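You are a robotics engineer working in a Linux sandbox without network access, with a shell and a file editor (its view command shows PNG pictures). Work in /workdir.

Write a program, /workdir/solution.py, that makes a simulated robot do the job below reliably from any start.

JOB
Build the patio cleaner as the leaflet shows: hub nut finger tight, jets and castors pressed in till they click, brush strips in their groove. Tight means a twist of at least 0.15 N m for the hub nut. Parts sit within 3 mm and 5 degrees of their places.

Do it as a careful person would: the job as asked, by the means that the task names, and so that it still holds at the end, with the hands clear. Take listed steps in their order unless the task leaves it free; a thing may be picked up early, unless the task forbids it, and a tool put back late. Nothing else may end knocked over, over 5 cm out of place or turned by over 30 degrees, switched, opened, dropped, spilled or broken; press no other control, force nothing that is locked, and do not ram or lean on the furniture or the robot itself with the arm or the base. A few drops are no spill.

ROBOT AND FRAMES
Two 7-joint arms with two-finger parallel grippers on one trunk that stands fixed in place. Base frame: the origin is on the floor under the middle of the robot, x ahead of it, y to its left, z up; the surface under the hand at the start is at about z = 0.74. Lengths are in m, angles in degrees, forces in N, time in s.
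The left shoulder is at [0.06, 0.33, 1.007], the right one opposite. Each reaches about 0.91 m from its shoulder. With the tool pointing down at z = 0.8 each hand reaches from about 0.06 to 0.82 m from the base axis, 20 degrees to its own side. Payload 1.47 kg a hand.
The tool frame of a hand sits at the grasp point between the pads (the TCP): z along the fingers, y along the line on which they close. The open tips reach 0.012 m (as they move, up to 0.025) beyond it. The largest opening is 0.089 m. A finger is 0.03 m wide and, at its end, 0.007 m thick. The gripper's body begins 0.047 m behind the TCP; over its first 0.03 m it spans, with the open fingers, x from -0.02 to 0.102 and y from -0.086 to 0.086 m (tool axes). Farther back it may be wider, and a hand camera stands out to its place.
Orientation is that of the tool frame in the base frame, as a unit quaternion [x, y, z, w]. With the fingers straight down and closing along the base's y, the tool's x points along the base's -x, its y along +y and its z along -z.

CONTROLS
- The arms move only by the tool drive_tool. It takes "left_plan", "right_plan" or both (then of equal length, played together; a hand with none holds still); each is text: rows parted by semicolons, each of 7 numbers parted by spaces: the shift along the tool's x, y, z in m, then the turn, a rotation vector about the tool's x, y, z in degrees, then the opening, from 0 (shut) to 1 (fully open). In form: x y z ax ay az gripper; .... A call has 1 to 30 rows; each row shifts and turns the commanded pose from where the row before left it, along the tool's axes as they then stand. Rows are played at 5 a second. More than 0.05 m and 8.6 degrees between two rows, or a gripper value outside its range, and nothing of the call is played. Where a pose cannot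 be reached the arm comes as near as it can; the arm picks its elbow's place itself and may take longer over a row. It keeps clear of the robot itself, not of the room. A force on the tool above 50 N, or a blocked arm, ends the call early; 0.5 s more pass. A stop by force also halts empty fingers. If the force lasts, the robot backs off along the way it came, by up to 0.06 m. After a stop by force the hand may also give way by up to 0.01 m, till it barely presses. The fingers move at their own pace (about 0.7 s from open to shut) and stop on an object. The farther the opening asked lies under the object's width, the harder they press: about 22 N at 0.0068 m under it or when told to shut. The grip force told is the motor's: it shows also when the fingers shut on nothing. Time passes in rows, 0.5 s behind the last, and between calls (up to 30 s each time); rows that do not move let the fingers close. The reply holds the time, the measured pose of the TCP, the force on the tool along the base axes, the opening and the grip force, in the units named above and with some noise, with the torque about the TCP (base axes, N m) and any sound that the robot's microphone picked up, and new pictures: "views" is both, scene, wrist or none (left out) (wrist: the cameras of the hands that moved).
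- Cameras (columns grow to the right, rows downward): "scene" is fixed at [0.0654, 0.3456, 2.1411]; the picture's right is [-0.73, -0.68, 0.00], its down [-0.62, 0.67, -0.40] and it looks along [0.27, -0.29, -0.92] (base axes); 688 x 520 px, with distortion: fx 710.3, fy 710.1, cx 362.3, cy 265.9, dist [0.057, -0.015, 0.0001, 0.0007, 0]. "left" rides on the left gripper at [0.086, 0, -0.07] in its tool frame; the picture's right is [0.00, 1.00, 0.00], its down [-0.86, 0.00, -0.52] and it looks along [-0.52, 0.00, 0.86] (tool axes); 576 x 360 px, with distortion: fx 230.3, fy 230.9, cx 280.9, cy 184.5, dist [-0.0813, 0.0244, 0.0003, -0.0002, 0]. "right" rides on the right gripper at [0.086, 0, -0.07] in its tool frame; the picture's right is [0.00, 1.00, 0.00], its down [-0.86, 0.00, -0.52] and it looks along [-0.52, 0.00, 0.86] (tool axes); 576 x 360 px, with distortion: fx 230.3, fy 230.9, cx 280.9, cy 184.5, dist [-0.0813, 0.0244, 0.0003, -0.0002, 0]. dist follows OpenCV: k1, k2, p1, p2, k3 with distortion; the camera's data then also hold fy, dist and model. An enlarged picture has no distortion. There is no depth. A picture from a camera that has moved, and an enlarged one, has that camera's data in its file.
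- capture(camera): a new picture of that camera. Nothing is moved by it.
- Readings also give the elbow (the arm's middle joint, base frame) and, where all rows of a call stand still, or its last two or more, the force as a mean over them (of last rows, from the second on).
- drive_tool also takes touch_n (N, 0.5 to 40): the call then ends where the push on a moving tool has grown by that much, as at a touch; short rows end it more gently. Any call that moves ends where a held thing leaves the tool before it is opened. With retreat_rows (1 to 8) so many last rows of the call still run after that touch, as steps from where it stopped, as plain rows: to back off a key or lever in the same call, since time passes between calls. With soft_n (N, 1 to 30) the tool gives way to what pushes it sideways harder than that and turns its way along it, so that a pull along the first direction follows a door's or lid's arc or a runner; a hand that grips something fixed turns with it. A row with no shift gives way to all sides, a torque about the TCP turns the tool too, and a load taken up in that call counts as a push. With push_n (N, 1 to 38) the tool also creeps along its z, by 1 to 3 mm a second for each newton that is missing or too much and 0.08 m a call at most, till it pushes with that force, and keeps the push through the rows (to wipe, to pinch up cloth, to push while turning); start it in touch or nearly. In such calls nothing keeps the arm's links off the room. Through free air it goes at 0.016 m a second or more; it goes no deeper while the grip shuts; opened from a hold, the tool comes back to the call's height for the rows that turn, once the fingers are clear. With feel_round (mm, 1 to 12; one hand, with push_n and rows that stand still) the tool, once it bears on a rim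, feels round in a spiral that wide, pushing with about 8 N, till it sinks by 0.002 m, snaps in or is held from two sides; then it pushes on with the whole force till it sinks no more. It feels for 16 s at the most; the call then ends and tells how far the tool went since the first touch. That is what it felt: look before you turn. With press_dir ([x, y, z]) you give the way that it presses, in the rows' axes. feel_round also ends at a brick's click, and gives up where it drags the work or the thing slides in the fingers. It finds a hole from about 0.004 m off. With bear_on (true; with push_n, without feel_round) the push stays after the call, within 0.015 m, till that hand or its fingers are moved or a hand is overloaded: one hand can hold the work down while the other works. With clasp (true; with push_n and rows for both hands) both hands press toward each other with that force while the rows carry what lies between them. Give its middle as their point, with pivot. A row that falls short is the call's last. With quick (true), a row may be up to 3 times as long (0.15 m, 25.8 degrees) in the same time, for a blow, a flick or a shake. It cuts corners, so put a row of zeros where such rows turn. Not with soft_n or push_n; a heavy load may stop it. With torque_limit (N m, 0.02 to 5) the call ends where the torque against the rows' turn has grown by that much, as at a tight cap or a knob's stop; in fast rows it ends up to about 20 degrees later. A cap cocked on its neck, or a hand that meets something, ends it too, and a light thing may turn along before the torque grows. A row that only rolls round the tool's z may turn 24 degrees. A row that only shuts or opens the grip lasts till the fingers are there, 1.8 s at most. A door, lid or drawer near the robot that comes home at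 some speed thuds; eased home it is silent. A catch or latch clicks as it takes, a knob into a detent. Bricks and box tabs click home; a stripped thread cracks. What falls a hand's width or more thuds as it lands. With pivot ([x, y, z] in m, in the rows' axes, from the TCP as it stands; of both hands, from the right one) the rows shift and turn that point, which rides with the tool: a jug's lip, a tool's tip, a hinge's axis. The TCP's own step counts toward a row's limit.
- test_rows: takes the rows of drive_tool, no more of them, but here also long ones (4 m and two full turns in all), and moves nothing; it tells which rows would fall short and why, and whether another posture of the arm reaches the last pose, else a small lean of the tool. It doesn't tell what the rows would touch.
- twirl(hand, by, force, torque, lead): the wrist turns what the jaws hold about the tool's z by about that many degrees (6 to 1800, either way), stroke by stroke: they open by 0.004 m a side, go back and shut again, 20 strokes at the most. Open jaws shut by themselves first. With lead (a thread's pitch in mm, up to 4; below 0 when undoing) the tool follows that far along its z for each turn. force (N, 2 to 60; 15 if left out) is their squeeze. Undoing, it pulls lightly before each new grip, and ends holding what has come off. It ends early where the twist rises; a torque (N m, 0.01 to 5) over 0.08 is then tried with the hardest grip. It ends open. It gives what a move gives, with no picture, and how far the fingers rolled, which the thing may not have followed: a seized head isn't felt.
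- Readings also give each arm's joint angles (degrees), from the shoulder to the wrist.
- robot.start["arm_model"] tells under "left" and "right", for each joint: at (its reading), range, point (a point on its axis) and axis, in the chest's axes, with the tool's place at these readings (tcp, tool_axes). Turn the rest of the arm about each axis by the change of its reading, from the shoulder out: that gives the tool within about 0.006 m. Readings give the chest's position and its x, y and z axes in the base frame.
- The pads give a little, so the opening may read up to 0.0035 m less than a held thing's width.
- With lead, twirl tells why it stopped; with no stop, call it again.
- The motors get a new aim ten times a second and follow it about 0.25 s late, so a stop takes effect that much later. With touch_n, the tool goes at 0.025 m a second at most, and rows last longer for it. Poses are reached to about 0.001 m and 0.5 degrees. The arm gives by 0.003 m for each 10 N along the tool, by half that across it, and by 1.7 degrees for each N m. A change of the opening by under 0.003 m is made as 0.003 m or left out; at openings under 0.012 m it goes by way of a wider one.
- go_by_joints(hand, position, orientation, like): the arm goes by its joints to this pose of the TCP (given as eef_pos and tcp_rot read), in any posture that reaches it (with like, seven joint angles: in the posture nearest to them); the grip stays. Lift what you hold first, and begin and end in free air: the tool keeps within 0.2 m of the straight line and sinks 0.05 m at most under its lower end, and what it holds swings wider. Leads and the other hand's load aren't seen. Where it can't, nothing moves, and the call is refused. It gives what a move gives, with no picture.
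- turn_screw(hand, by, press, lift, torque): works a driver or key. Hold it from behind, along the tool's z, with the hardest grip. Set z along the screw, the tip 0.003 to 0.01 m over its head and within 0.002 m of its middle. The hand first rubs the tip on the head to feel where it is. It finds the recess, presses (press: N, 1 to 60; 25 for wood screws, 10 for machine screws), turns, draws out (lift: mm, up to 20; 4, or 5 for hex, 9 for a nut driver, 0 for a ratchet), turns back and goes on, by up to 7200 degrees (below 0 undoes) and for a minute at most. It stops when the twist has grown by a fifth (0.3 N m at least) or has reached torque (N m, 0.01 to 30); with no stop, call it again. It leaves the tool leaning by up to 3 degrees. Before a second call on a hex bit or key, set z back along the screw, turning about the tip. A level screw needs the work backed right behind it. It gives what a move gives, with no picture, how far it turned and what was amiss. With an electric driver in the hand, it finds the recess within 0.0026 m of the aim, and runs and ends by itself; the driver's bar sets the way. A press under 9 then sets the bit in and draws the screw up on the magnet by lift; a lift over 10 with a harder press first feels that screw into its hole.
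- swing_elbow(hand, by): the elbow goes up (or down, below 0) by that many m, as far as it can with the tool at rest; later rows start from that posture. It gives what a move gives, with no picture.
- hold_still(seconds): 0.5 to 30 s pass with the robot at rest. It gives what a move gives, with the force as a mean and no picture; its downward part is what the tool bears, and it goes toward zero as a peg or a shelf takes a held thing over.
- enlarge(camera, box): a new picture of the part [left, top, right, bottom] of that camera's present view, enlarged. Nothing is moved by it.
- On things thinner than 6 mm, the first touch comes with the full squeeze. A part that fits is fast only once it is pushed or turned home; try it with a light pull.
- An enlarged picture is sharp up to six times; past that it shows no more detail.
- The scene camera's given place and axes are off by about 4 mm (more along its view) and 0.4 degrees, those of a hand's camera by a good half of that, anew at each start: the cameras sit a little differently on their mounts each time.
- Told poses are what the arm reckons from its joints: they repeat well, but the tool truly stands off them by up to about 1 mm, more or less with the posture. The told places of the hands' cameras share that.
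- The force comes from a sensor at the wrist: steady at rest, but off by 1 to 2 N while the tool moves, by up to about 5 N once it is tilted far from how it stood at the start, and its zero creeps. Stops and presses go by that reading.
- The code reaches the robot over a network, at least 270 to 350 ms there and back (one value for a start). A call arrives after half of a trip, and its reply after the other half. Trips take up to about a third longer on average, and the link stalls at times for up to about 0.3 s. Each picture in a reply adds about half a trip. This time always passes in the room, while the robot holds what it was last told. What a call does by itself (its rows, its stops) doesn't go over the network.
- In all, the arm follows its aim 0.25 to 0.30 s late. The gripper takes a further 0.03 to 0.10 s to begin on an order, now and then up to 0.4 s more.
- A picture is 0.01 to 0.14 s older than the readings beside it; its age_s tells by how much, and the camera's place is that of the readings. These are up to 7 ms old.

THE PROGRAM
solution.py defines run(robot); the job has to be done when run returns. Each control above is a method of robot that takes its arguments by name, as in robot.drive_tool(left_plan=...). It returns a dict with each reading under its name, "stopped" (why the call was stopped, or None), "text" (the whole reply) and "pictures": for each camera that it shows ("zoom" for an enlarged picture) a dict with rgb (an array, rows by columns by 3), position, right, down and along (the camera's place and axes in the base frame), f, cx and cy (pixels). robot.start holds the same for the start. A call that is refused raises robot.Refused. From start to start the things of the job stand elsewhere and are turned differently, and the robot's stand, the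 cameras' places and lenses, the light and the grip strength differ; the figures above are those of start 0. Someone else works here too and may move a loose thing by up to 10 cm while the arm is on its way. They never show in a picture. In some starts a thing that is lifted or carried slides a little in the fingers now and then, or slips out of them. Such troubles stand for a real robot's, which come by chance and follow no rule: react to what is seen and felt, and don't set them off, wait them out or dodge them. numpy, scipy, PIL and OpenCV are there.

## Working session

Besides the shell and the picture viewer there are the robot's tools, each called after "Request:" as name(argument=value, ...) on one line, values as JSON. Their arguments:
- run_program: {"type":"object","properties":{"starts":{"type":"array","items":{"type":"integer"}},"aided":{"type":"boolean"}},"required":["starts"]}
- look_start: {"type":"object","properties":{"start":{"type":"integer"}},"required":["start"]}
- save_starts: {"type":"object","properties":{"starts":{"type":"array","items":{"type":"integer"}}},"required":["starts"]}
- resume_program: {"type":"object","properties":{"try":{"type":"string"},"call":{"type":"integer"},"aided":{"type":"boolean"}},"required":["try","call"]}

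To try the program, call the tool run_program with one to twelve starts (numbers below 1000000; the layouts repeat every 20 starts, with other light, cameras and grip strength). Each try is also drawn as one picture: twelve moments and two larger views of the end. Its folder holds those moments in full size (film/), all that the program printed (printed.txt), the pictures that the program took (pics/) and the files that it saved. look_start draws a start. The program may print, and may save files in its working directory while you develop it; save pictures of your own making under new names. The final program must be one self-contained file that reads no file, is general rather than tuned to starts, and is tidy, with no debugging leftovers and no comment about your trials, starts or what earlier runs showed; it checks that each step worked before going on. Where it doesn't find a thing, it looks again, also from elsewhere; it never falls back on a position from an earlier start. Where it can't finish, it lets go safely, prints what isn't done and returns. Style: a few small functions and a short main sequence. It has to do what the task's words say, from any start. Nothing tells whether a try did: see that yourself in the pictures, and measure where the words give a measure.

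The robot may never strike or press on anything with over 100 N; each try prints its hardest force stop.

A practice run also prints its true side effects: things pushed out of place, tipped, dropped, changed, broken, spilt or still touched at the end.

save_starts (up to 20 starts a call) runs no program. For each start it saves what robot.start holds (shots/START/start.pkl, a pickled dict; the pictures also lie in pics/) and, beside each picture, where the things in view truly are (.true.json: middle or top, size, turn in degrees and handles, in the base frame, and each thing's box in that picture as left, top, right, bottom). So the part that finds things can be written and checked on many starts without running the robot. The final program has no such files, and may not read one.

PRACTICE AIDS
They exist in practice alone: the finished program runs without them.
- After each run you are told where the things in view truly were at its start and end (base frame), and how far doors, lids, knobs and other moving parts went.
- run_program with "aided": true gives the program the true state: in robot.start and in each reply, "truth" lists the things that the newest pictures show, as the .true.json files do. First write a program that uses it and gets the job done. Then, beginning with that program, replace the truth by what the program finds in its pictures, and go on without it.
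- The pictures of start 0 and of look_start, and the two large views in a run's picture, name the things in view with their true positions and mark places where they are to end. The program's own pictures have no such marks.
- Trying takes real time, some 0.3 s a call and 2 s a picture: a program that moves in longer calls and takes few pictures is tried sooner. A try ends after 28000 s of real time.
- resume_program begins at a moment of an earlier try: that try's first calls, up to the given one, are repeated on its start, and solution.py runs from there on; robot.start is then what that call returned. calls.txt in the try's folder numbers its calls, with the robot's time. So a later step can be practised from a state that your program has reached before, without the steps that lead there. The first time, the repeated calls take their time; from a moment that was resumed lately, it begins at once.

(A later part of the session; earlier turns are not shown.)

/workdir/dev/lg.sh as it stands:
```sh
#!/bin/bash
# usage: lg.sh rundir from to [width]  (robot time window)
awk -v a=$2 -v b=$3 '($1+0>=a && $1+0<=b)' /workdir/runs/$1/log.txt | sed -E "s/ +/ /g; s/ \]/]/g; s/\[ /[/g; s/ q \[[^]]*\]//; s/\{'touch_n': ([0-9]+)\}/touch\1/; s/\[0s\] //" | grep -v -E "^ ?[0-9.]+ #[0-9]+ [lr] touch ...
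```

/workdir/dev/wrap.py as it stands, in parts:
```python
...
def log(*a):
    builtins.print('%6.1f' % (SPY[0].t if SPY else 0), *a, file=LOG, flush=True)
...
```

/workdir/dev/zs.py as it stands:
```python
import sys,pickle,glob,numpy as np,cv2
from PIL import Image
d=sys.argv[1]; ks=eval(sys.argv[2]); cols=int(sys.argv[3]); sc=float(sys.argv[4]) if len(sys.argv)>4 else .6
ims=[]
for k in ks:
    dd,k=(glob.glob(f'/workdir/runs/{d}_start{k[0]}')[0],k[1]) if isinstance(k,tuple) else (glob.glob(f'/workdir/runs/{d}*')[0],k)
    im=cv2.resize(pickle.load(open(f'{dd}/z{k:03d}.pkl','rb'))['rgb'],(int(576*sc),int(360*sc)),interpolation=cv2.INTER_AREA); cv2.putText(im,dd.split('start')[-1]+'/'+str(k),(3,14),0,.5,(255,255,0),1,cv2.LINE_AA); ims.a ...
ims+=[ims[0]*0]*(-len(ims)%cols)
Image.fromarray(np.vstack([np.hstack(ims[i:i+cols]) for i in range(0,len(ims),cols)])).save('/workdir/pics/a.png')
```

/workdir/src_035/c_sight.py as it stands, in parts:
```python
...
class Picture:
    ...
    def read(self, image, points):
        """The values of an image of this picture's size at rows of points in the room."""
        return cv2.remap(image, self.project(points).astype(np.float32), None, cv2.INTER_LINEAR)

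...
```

```bash
cd /workdir && grep -H -E "out of reach|REFUSED" runs/03[3459]_start*/log.txt | grep -v test_rows | sed -E 's/runs\/([^/]*)\/log.txt:/\1 /; s/F \[[^]]*\]//; s/right hand out of reach, approached as far as the arm can://; s/left hand out of reach, approached as far as the arm can://; s/\(1 is at the shoulder\)//; s/ +/ /g' | grep -v 039_start81 | cut -c1-190; grep -h -E "q \[" runs/03[3459]_start*/log.txt | sed -E 's/.*q \[([^]]*)\].*/\1/' | awk '{n++; if ($6<5) a++; if ($6<15) b++} END{print n,a,b}'
```

```text
033_start40 860.7 REFUSED go_by_joints it found no way there; nothing moved
033_start40 864.9 REFUSED go_by_joints it found no way there; nothing moved
033_start47 1105.6 REFUSED go_by_joints it found no way there; nothing moved
033_start47 1109.7 REFUSED go_by_joints it found no way there; nothing moved
033_start51 1005.6 REFUSED go_by_joints it found no way there; nothing moved
034_start58 854.1 REFUSED go_by_joints it found no way there; nothing moved
034_start58 857.9 REFUSED go_by_joints it found no way there; nothing moved
034_start58 863.6 REFUSED go_by_joints it found no way there; nothing moved
034_start58 867.5 REFUSED go_by_joints it found no way there; nothing moved
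034_start74 1002.7 REFUSED go_by_joints it found no way there; nothing moved
034_start74 1006.5 REFUSED go_by_joints it found no way there; nothing moved
034_start74 1010.4 #384 r {} [385.8 128.5 871.5] w26.0 q [ 44 51 47 99 84 -78 -51] [' row 6 (row 6: the arm would meet the other arm; short by 0.03 m and 2.0 degrees)']
034_start74 1012.4 #385 r {} [385. 128.8 911.1] w26.0 q [ 76 36 4 96 112 -56 -62] [' row 2 (row 2: the arm would meet the other arm; short by 0.018 m and 0.0 degrees)']
034_start74 1012.4 REFUSED go_by_joints it found no way there; nothing moved
034_start74 1014.0 #386 r {} [385.1 128.7 910.7] w26.0 q [ 75 36 4 96 112 -56 -62] [' row 2 (row 2: the arm would meet the other arm; short by 0.029 m and 1.0 degrees)']
034_start74 1015.0 #387 r {} [385.1 128.7 910.7] w26.0 q [ 75 36 4 96 112 -56 -62] [' row 1 (row 1: the arm would meet the other arm; short by 0.019 m and 0.0 degrees)']
034_start74 1015.0 REFUSED go_by_joints it found no way there; nothing moved
034_start74 1023.8 REFUSED go_by_joints it found no way there; nothing moved
034_start74 1027.5 REFUSED go_by_joints it found no way there; nothing moved
034_start74 1034.3 #396 r {} [364.4 -29.7 868.1] w26.0 q [ -46 -80 78 136 -104 -46 175] [" row 20 (row 20: the arm would meet the robot's body; short by 0.004 m and 5.0 degrees)"]
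034_start74 1035.7 REFUSED go_by_joints it found no way there; nothing moved
034_start74 1037.2 #398 r {} [364.1 -30.1 928.5] w26.0 q [ -48 -81 69 131 -110 -54 175] [" row 2 (row 2: the arm would meet the robot's body; short by 0.022 m and 3.0 degrees)"]
034_start74 1038.3 REFUSED go_by_joints it found no way there; nothing moved
034_start74 1041.3 #402 r {} [364.6 -28.4 929.3] w26.0 q [ -48 -81 69 131 -110 -54 175] [" row 2 (row 2: the arm would meet the robot's body; short by 0.039 m and 2.0 degrees)"]
034_start74 1042.3 REFUSED go_by_joints it found no way there; nothing moved
034_start74 1043.8 #404 r {} [364.5 -28.7 930.1] w26.0 q [ -48 -81 69 131 -110 -54 175] [" row 2 (row 2: the arm would meet the robot's body; short by 0.04 m and 2.0 degrees)"]
034_start74 1044.9 REFUSED go_by_joints it found no way there; nothing moved
034_start74 1054.6 REFUSED go_by_joints it found no way there; nothing moved
034_start74 1058.3 REFUSED go_by_joints it found no way there; nothing moved
039_start83 2123.7 #862 l {} [ 569. 472.8 1054.8] w88.8 q [-32 58 17 21 20 134 -38] [' row 6 (row 6: the arm is stretched; short by 0.025 m and 0.0 degrees)']
039_start88 1426.0 REFUSED go_by_joints it found no way there; nothing moved
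039_start92 1523.2 REFUSED go_by_joints it found no way there; nothing moved
3104 32 51
```

```bash
cd /workdir && python3 dev/zs.py 039 "[(80,70),(80,72),(80,73),(80,75),(80,79),(80,80),(80,110),(80,111),(80,113)]" 3 0.8; grep -n "" runs/039_start80/log.txt | awk -F: '{t=$2+0; if (t>=737 && t<=790) print}' | cut -d: -f2- | cut -c1-200 | grep -E "follow|#25[5-9]|#26[0-4]"
```

```text
 737.7 follow_deck z71 #255 [0s] True deck [540 -43 779] err [-0.6  0.1  0.3] tilt 0/0 yaw -8.6/-98.0
 737.7 line_up z71 #255 [1s] r [550  16 813] lean 53 cam+52 roll 51
 742.9    #257 r  {'touch_n': 6} [550.1  16.1 814.6] w17.7 F [-1.1 -0.8  3.4] q [ -15   40   45  114   58   26 -120] []
 742.9 lower_in z71 #257 [0s] True off [0. 0. 0.]
 742.9 measure_held z72 #258 [0s] jet [551  39 803] err [-0.2  0.2 -0.7] tilt 1/1 yaw 173.2/-80.0 q0.83 slide [ 0.  -0.   0.   0.   0.2  0.1]
 757.2    #264 r  {'touch_n': 3} [550.9  40.  836.4] w0.0 F [-0.6 -0.3  1.5] q [35 36  3 89 -2 55  2] ['touched']
 786.3 follow_deck z76 #281 [4s] True deck [541 -44 779] err [ 0.2 -0.   0.2] tilt 0/0 yaw -8.5/-98.0
```

View /workdir/pics/a.png

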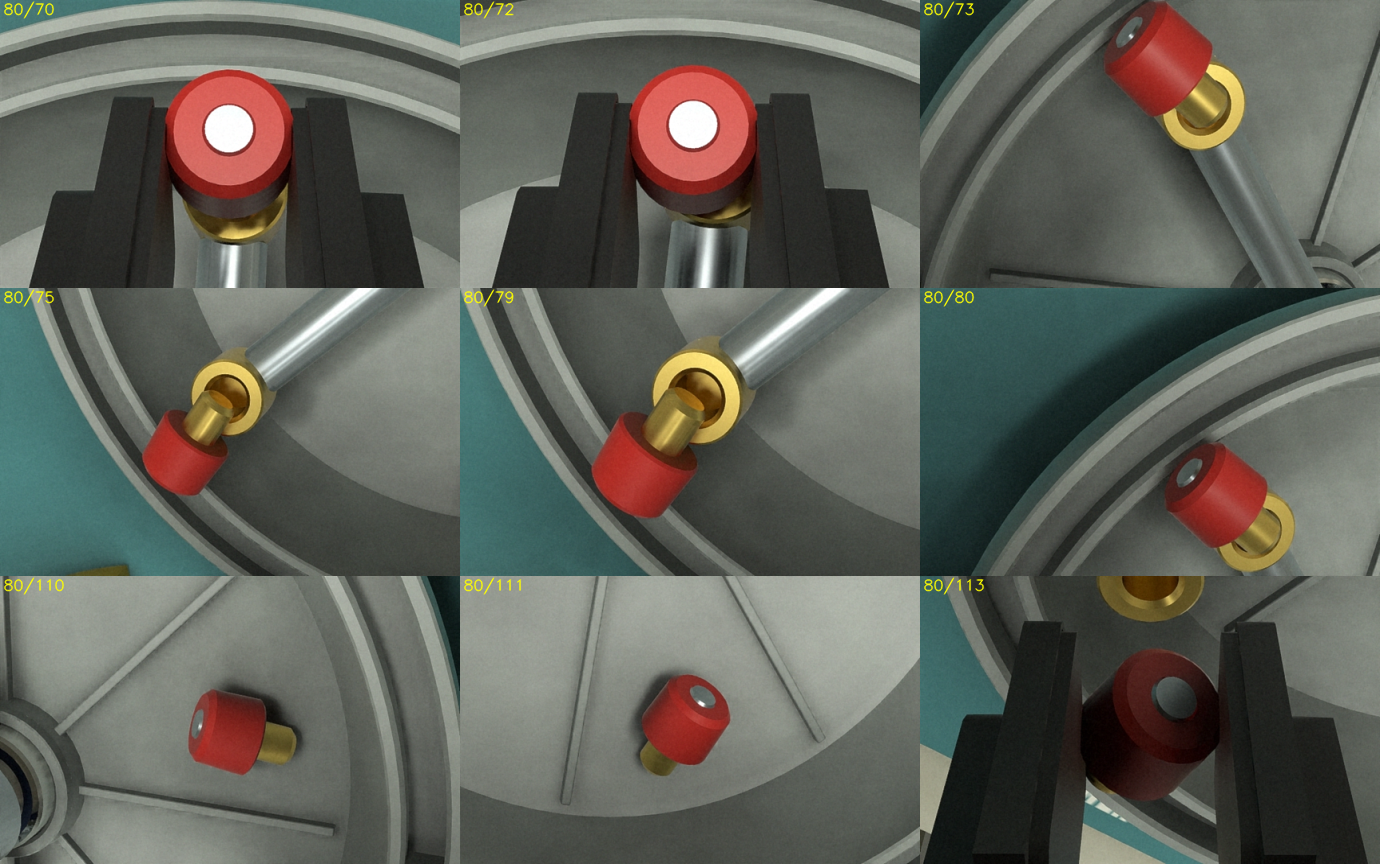

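```bash
cd /workdir && cat > /tmp/lj.py <<'E'
import glob,re,numpy as np
rows={'jet':[],'castor':[]}
num=lambda s:[float(x) for x in s.split()]
for f in sorted(glob.glob('runs/0[23]*_start*/log.txt')):
    L=open(f).read().split('\n'); kind=None
    for i,l in enumerate(L):
        m=re.search(r'measure_held z\d+ #\d+ (?:\[\d+s\] )?(\w+)',l)
        if m: kind=m.group(1)
        if ' lower_in ' in l and kind in rows and 'True' in l and "'touch_n': 6" in L[i-1]:
            F=num(re.search(r'F \[([^]]*)\]',L[i-1]).group(1))
            nx=[x for x in L[i+1:i+16] if ' press_home ' in x or 'TIPPED' in x]
            if not nx: continue
            t3=[x for x in L[i+1:i+6] if "'touch_n': 3" in x]
            sn=[x for x in L[i+1:i+12] if "snap" in x]
            z=lambda x:num(re.search(r'\} \[([^]]*)\]',x).group(1))[2]
            rows[kind].append((F[2],'True' in nx[0],f.split('/')[1],l.split()[0],'touched' in L[i-1],t3 and (z(t3[0]),'touched' in t3[0]),sn and z(sn[0])))
for k,r in rows.items():
    ok=np.array([x[0] for x in r if x[1]]); print(k,len(r),np.percentile(ok,[0,5,25,50,75,95,100]))
    print('  snapz',np.percentile([x[6] for x in r if x[1] and x[6]],[0,5,50,95,100]),'touch',np.mean([x[5][1] for x in r if x[1] and x[5]]),np.percentile([x[5][0] for x in r if x[1] and x[5]],[0,5,50,95,100]))
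    for x in r:
        if not x[1]: print('  ',x)
E
python3 /tmp/lj.py; grep -c TIPPED runs/03[59]*/log.txt | grep -v ":0"
```

```text
jet 125 [-2.6  -1.02 -0.4   0.    0.7   2.04  4.3 ]
  snapz [827.6  828.   828.7  829.34 830.2 ] touch 0.008547008547008548 [831.4  832.28 833.5  834.5  836.8 ]
   (-0.6, False, '025_start39', '764.6', False, (832.1, False), [])
   (-0.5, False, '025_start39', '928.1', False, (831.7, False), [])
   (-0.2, False, '025_start39', '1092.6', False, (832.9, False), [])
   (4.2, False, '033_start53', '899.7', False, (832.3, False), [])
   (0.9, False, '033_start54', '656.6', False, (834.9, False), [])
   (3.4, False, '034_start58', '902.8', False, (833.5, False), [])
   (3.4, False, '039_start80', '742.9', False, (836.4, True), [])
   (0.2, False, '039_start80', '1115.0', False, (834.2, False), [])
castor 183 [-2.7   -1.695 -0.9   -0.5    0.     0.7    1.4  ]
  snapz [842.3  843.2  843.65 844.2  844.8 ] touch 0.9560439560439561 [844.2   844.705 845.3   845.895 846.3  ]
   (-0.9, False, '035_start69', '1601.7', False, (842.2, False), [])
```

```bash
cd /workdir && for k in jet castor; do grep -h -E "inspect.* $k \[.*err" runs/0[123]*_start*/log.txt | sed -E 's/.*tilt ([0-9]+)\/([0-9]+).*/\1 \2/' | awk '{t=int(($2+2)/5)*5; n[t]++; d=$1-$2; if (d>12||d<-12) b[t]++} END{for (t in n) printf "%s:%d(%d) ",t,n[t],b[t]; print ""}'; done; dev/lg.sh 039_start92 535 790 170 | grep -v -E " follow_deck| scan " | cut -c1-170 | head -40
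```

```text
0:11(0) 65:3(1) 95:514(0) 180:6(0) 
0:22(0) 90:557(0) 95:8(0) 100:22(0) 120:1(0) 130:4(0) 
 541.4 #166 r twirl {'by': 720, 'force': 15, 'torque': 0.2, 'lead': 1.5} [442.6 -50.3 826.4] w40.8 F [-0.5 0. -0.8] ['fingers rolled: 2.0', 'strokes: 2', 'stopped: the tw
 543.7 screw_down z49 #168 True
 552.3 look_at_seat z53 #175 [5s] nut [442 -51 803] err [-1.4 -0.1 -0.8] tilt 0/0 yaw 1.4/8.0 q0.71 off [-0.1 -0.2 -0.3] []
 552.3 install z53 #175 [8s] ======== nut True
 567.1 inspect z55 #179 [1s] jet [569 -315 759] err [-0.5 0.7 0.2] tilt 93/93 yaw 91.3/-74.0 q0.68
 567.1 choose_way z55 #180 [1s] c24.2 r [574 -315 778] lean 0 cam+0 roll -0 w18+10 in hand [0. 0. 19.5] RELAY r [335 -362 779] lean 0 cam+0 roll 67
 575.1 pick z56 #183 FAILED w31.2 fit q0.20 d [1.1 -0.9 -0.1 -0. 0. -0.8]
 596.8 inspect z60 #192 [1s] jet [550 -290 759] err [-1.4 0.4 0.3] tilt 93/93 yaw 13.9/17.0 q0.71
 596.8 choose_way z60 #192 [1s] NONE
 610.7 shove z60 #197 [1s] jet from [549.2 -288.2 759.4] by [0. -30.6 0.] q1.0
 621.1 inspect z62 #202 [1s] jet [549 -312 759] err [-0.5 -0.2 0.5] tilt 93/93 yaw 20.8/21.0 q0.70
 621.1 choose_way z62 #202 [1s] NONE
 636.2 shove z62 #207 [1s] jet from [548. -310.8 759.5] by [7.9 29.6 0.] q1.0
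 647.5 inspect z64 #212 [1s] NONE for jet [556. -281. 760.] q1.00
 668.7 inspect z68 #220 [1s] jet [550 -310 759] err [-0.8 0.2 0.1] tilt 93/93 yaw 23.6/24.0 q0.72
 668.7 choose_way z68 #220 [1s] NONE
 683.7 shove z68 #225 [1s] jet from [549.6 -308.4 759.2] by [7.9 29.6 0.] q1.0
 694.5 inspect z70 #230 [1s] jet [549 -302 759] err [-1. -0.3 -0.1] tilt 93/93 yaw 30.0/32.0 q0.67
 694.5 choose_way z70 #230 [2s] NONE
 709.2 shove z70 #235 [1s] jet from [548.3 -301. 759.] by [0. -30.6 0.] q1.0
 719.6 inspect z72 #240 [1s] jet [552 -326 759] err [-0.5 0.4 0.3] tilt 93/93 yaw 24.8/27.0 q0.66
 719.6 choose_way z72 #240 [1s] NONE
 734.1 shove z72 #245 [1s] jet from [550.9 -324.3 759.4] by [0. 30.6 0.] q1.0
 744.9 inspect z74 #250 [1s] jet [551 -304 759] err [-0.7 0.1 -0.1] tilt 93/93 yaw -0.3/1.0 q0.71
 744.9 choose_way z74 #251 [1s] c47.2 r [561 -305 778] lean 3 cam+0 roll -3 w24+10 in hand [-10. 5.6 19.4] RELAY r [290 -267 779] lean 3 cam+0 roll 105
 760.5 pick z75 #259 ok w23.5 fit q0.71 d [0. -0.1 0.3 -0.1 -0. 0.2]
 765.8 #260 r {} [289.9 -266.8 809.5] w0.0 F [-0.4 -0.6 -0.4] ['stopped in row 21 (right hand): the held thing left the tool; the commanded pose is now the measured one']
 765.8 travel z75 #260 SHORT r [290 -267 809] lean 3 cam+0 roll 105 miss [-0.2 0.1 0.7 -0.2 -0. 0.]
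 765.8 lay_down z75 #260 [1s] LOST
```

```bash
cd /workdir && dev/lg.sh 039_start99 1120 1190 170 | cut -c1-170 | head -30;  dev/lg.sh 039_start83 1475 1760 170 | grep -v -E " follow_deck| scan |release" | cut -c1-170 | head -30; dev/lg.sh 039_start83 1930 2130 170 | grep -v -E " follow_deck|release" | cut -c1-170 | head -20
```

```text
1126.3 pick z106 #411 ok w26.0 fit q0.67 d [0.4 0.3 -0.1 0.2 -0.3 0.]
1135.2 measure_held z107 #417 castor [407 107 828] err [2.5 3.6 10.3] tilt 12/1 yaw 25.5/-63.0 q0.49 slide [2.9 -0.3 0.2 -0.6 -12.5 -0.2]
1135.2 follow_deck z108 #418 True deck [493 0 778] err [0.3 -0.7 -0.8] tilt 0/0 yaw -4.4/-94.0
1139.4 measure_held z109 #420 castor [406 105 824] err [1.6 3.1 7.6] tilt 4/12 yaw 25.6/-63.0 q0.53 slide [1. -0. 3.7 0.3 -4.3 0.2]
1139.4 follow_deck z110 #421 True deck [493 0 778] err [0. -0.6 -0.7] tilt 0/0 yaw -4.7/-94.0
1139.4 line_up z110 #421 [2s] r [396 95 825] lean 17 cam+17 roll -6
1144.2 #423 r touch6 [398.3 94.5 844.4] w26.0 F [-0.4 -0.8 0.7] ['touched']
1149.6 #424 r {'push_n': 8} [397.6 94.9 843.8] w26.0 F [-2. -1.3 6.1] []
1153.8 #425 r {'push_n': 8, 'feel_round': 3} [397.1 94.1 838.5] w26.0 F [0.1 0.6 0.8] ['the right tool went since the first touch: [-0.0003, -0.001, -0.0053]', 'stopped i
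1153.8 lower_in z110 #425 False off [0.7 -0.6 13.9]
1158.4 measure_held z111 #428 castor [595 86 824] err [0.7 1.4 5.5] tilt 1/13 yaw 10.0/-78.0 q0.54 slide [-2.6 0.5 2. 0.9 -0. 0.5]
1158.4 follow_deck z112 #429 True deck [493 0 778] err [-0.3 0.1 -0.5] tilt 0/0 yaw -4.7/-94.0
1158.4 line_up z112 #429 [1s] r [587 83 827] lean 17 cam+17 roll -8
1163.2 #431 r touch6 [587.4 82.5 843.4] w26.0 F [-0.8 -0.7 0.7] ['touched']
1167.7 #432 r {'push_n': 8} [587.3 82.9 843.2] w26.0 F [-3.8 -2.6 8.2] []
1170.3 #433 r {'push_n': 8, 'feel_round': 3} [586.8 82.5 837.5] w26.0 F [0.2 0.3 1.1] ['the right tool went since the first touch: [-0.0004, -0.0003, -0.0055]', 'stopped 
1170.3 lower_in z112 #433 False off [0.1 -0.5 10.1]
1174.6 measure_held z113 #436 castor [595 88 822] err [-0.2 0.5 -0.1] tilt 10/8 yaw 25.3/-62.0 q0.65 slide [-2.4 0.2 4.4 -1.2 10.3 -0.3]
1174.6 follow_deck z114 #437 True deck [493 0 779] err [-0.1 -0.1 -0.3] tilt 0/0 yaw -4.9/-95.0
1178.5 measure_held z115 #439 castor [596 86 826] err [-0.9 0. -1.1] tilt 1/2 yaw 25.0/-63.0 q0.68 slide [-1.3 -0.1 0.9 0.2 -1.2 0.1]
1178.5 follow_deck z116 #440 True deck [493 0 778] err [-0.4 -0.2 -0.8] tilt 0/0 yaw -4.5/-95.0
1178.5 line_up z116 #440 [1s] r [594 86 834] lean 7 cam+7 roll 8
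1184.2 lower_in z116 #442 True off [0. 0. 0.]
1184.2 measure_held z117 #443 castor [597 89 802] err [-0.1 0.8 -0.1] tilt 2/1 yaw 25.6/-63.0 q0.70 slide [1.3 0.2 -0.7 -0.8 1.4 -0.2]
1482.2 pick z142 #585 ok w7.7 fit q0.55 d [-0.3 -0. -0. 0.2 -0.1 -0.1]
1486.4 #586 l {} [593.7 108.5 848.9] w0.0 F [0.3 -0.9 -0.5] ['stopped in row 16 (left hand): the held thing left the tool; the commanded pose is now the measured one']
1486.4 travel z142 #586 SHORT l [593 108 849] lean 0 cam+0 roll 24 miss [0.4 0.3 -0.3 -0. 0.3 -0.2]
1486.4 line_up z142 #586 LOST
1508.1 inspect z146 #595 [2s] strip [621 264 765] err [-0.1 -0.5 -0.6] tilt 0/0 yaw 93.0/93.0 q0.59
1508.1 choose_way z146 #596 [1s] c2.6 l [613 302 788] lean 0 cam+0 roll 76 w8+10 in hand [-38. 6.7 16.8]
1524.4 pick z147 #604 ok w8.0 fit q0.46 d [0.3 0.1 0. -0.2 0.1 -0.1]
1528.8 measure_held z148 #606 strip [593 96 822] err [-0.7 -1.1 -0.5] tilt 0/0 yaw 1.0/0.0 q0.29 slide [-0.3 -0.1 -0.2 -0.5 0.1 -0.1]
1528.8 line_up z149 #607 [1s] l [632 101 822] lean 1 cam-0 roll 3
1534.1 #609 l touch6 [633.3 100.9 833.9] w8.0 F [1. -0.9 0.3] ['touched']
1534.1 lower_strip z149 #609 False off [1.3 -0.1 11.7]
1537.8 measure_held z150 #612 strip [592 96 823] err [-1.4 -1.2 -9.] tilt 0/7 yaw 1.1/0.0 q0.33 slide [-0.4 -0. -0.2 0. 0.2 -0.]
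1537.8 line_up z151 #613 [1s] l [632 101 826] lean 1 cam-0 roll 3
1543.1 #615 l touch6 [633.4 100.7 834.1] w8.0 F [1.3 -0.9 -0.1] ['touched']
1546.4 #616 l {'push_n': 8} [635. 100.3 833.4] w8.0 F [-0.6 0.9 8.5] []
1563.5 #617 l {'push_n': 8, 'feel_round': 3} [629.5 96.3 829.7] w8.0 F [4.9 -1.2 7.1] ['the left tool went since the first touch: [-0.0054, -0.0039, -0.0037]']
1563.5 lower_strip z151 #617 True off [-2.9 -4.5 3.5]
1585.3 look_at_seat z155 #631 [7s] strip [589 91 804] err [-3.4 1.3 -9.7] tilt 1/14 yaw 1.6/0.0 q0.32 off [-1. 0.4 4.4] []
1611.8 inspect z159 #639 [3s] strip [570 112 780] err [-0.9 -1.2 -2.8] tilt 86/86 yaw -59.8/-60.0 q0.44
1611.8 choose_way z159 #640 [2s] c38.4 l [541 163 782] lean 4 cam+0 roll -41 w31+10 in hand [57. 5.5 -10.4] RELAY l [570 269 778] lean 4 cam-0 roll 7
1631.8 pick z160 #648 ok w30.7 fit q0.54 d [-0.4 -0.3 -0.1 0.1 -0.2 0.1]
1640.7 #650 l touch3 [570.5 267.7 778.] w30.7 F [1. -0.8 -0.2] ['touched']
1648.1 lay_down z163 #656 [1s] strip [627.5 283.1 787.3] tilt 90 l [526 268 833] lean 4 cam-0 roll 7
1658.7 inspect z165 #661 [5s] strip [629 267 776] err [0.4 -0.9 -1.2] tilt 90/91 yaw 1.2/1.0 q0.56
1658.7 choose_way z165 #662 [1s] c25.7 l [627 267 805] lean 0 cam+0 roll 8 w31+10 in hand [0. 5.5 16.6] RELAY l [627 291 790] lean 61 cam-0 roll 4
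1679.0 pick z166 #670 ok w30.7 fit q0.67 d [-0.3 -0.8 0.2 0.4 0.5 0.1]
1690.7 #673 l touch3 [461.8 460.9 779.1] w30.7 F [0.7 -0.2 0.5] ['touched']
1697.5 lay_down z169 #679 [1s] strip [450.4 454.4 740.] tilt 0 l [481 472 846] lean 61 cam-0 roll -78
1712.6 inspect z171 #685 [3s] NONE for strip [450. 454. 740.] q1.00
1736.8 inspect z175 #693 [3s] strip [419 427 755] err [-0.1 -0.7 -0.1] tilt 90/91 yaw -45.9/-46.0 q0.56
1950.7 scan z206 #792 [14s] 
1975.5 swing_bar z207 #800 [3s] SWUNG 60 bar [592 -7 786] err [0.7 -0.2 -2.] tilt 1/0 yaw 165.0/-15.0
2055.9 scan z216 #832 [18s] str(659,177)0.28
2079.6 inspect z218 #842 [1s] strip [668 205 765] err [-0.5 -0.9 -0.6] tilt 180/180 yaw -85.8/-86.0 q0.63
2079.6 choose_way z218 #843 [1s] c30.3 l [661 250 780] lean 20 cam-20 roll 82 w8+10 in hand [-35.7 6.7 34.7] RELAY l [561 459 769] lean 43 cam+0 roll -42
2098.5 pick z219 #851 ok w8.3 fit q0.51 d [0.5 -0. -0.3 -0.2 0.2 -0.]
2111.3 #854 l touch3 [562.5 458.9 768.4] w8.3 F [0.4 -0.8 -0.5] ['touched']
2118.8 lay_down z222 #860 [1s] strip [517.5 463.8 743.8] tilt 90 l [571 474 842] lean 44 cam+0 roll -44
2123.7 #862 l {} [569. 472.8 1054.8] w88.8 F [0.3 -0.6 -1.1] ['left hand out of reach, approached as far as the arm can: row 6 (row 6: the arm is stretched; short by 0.02
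```

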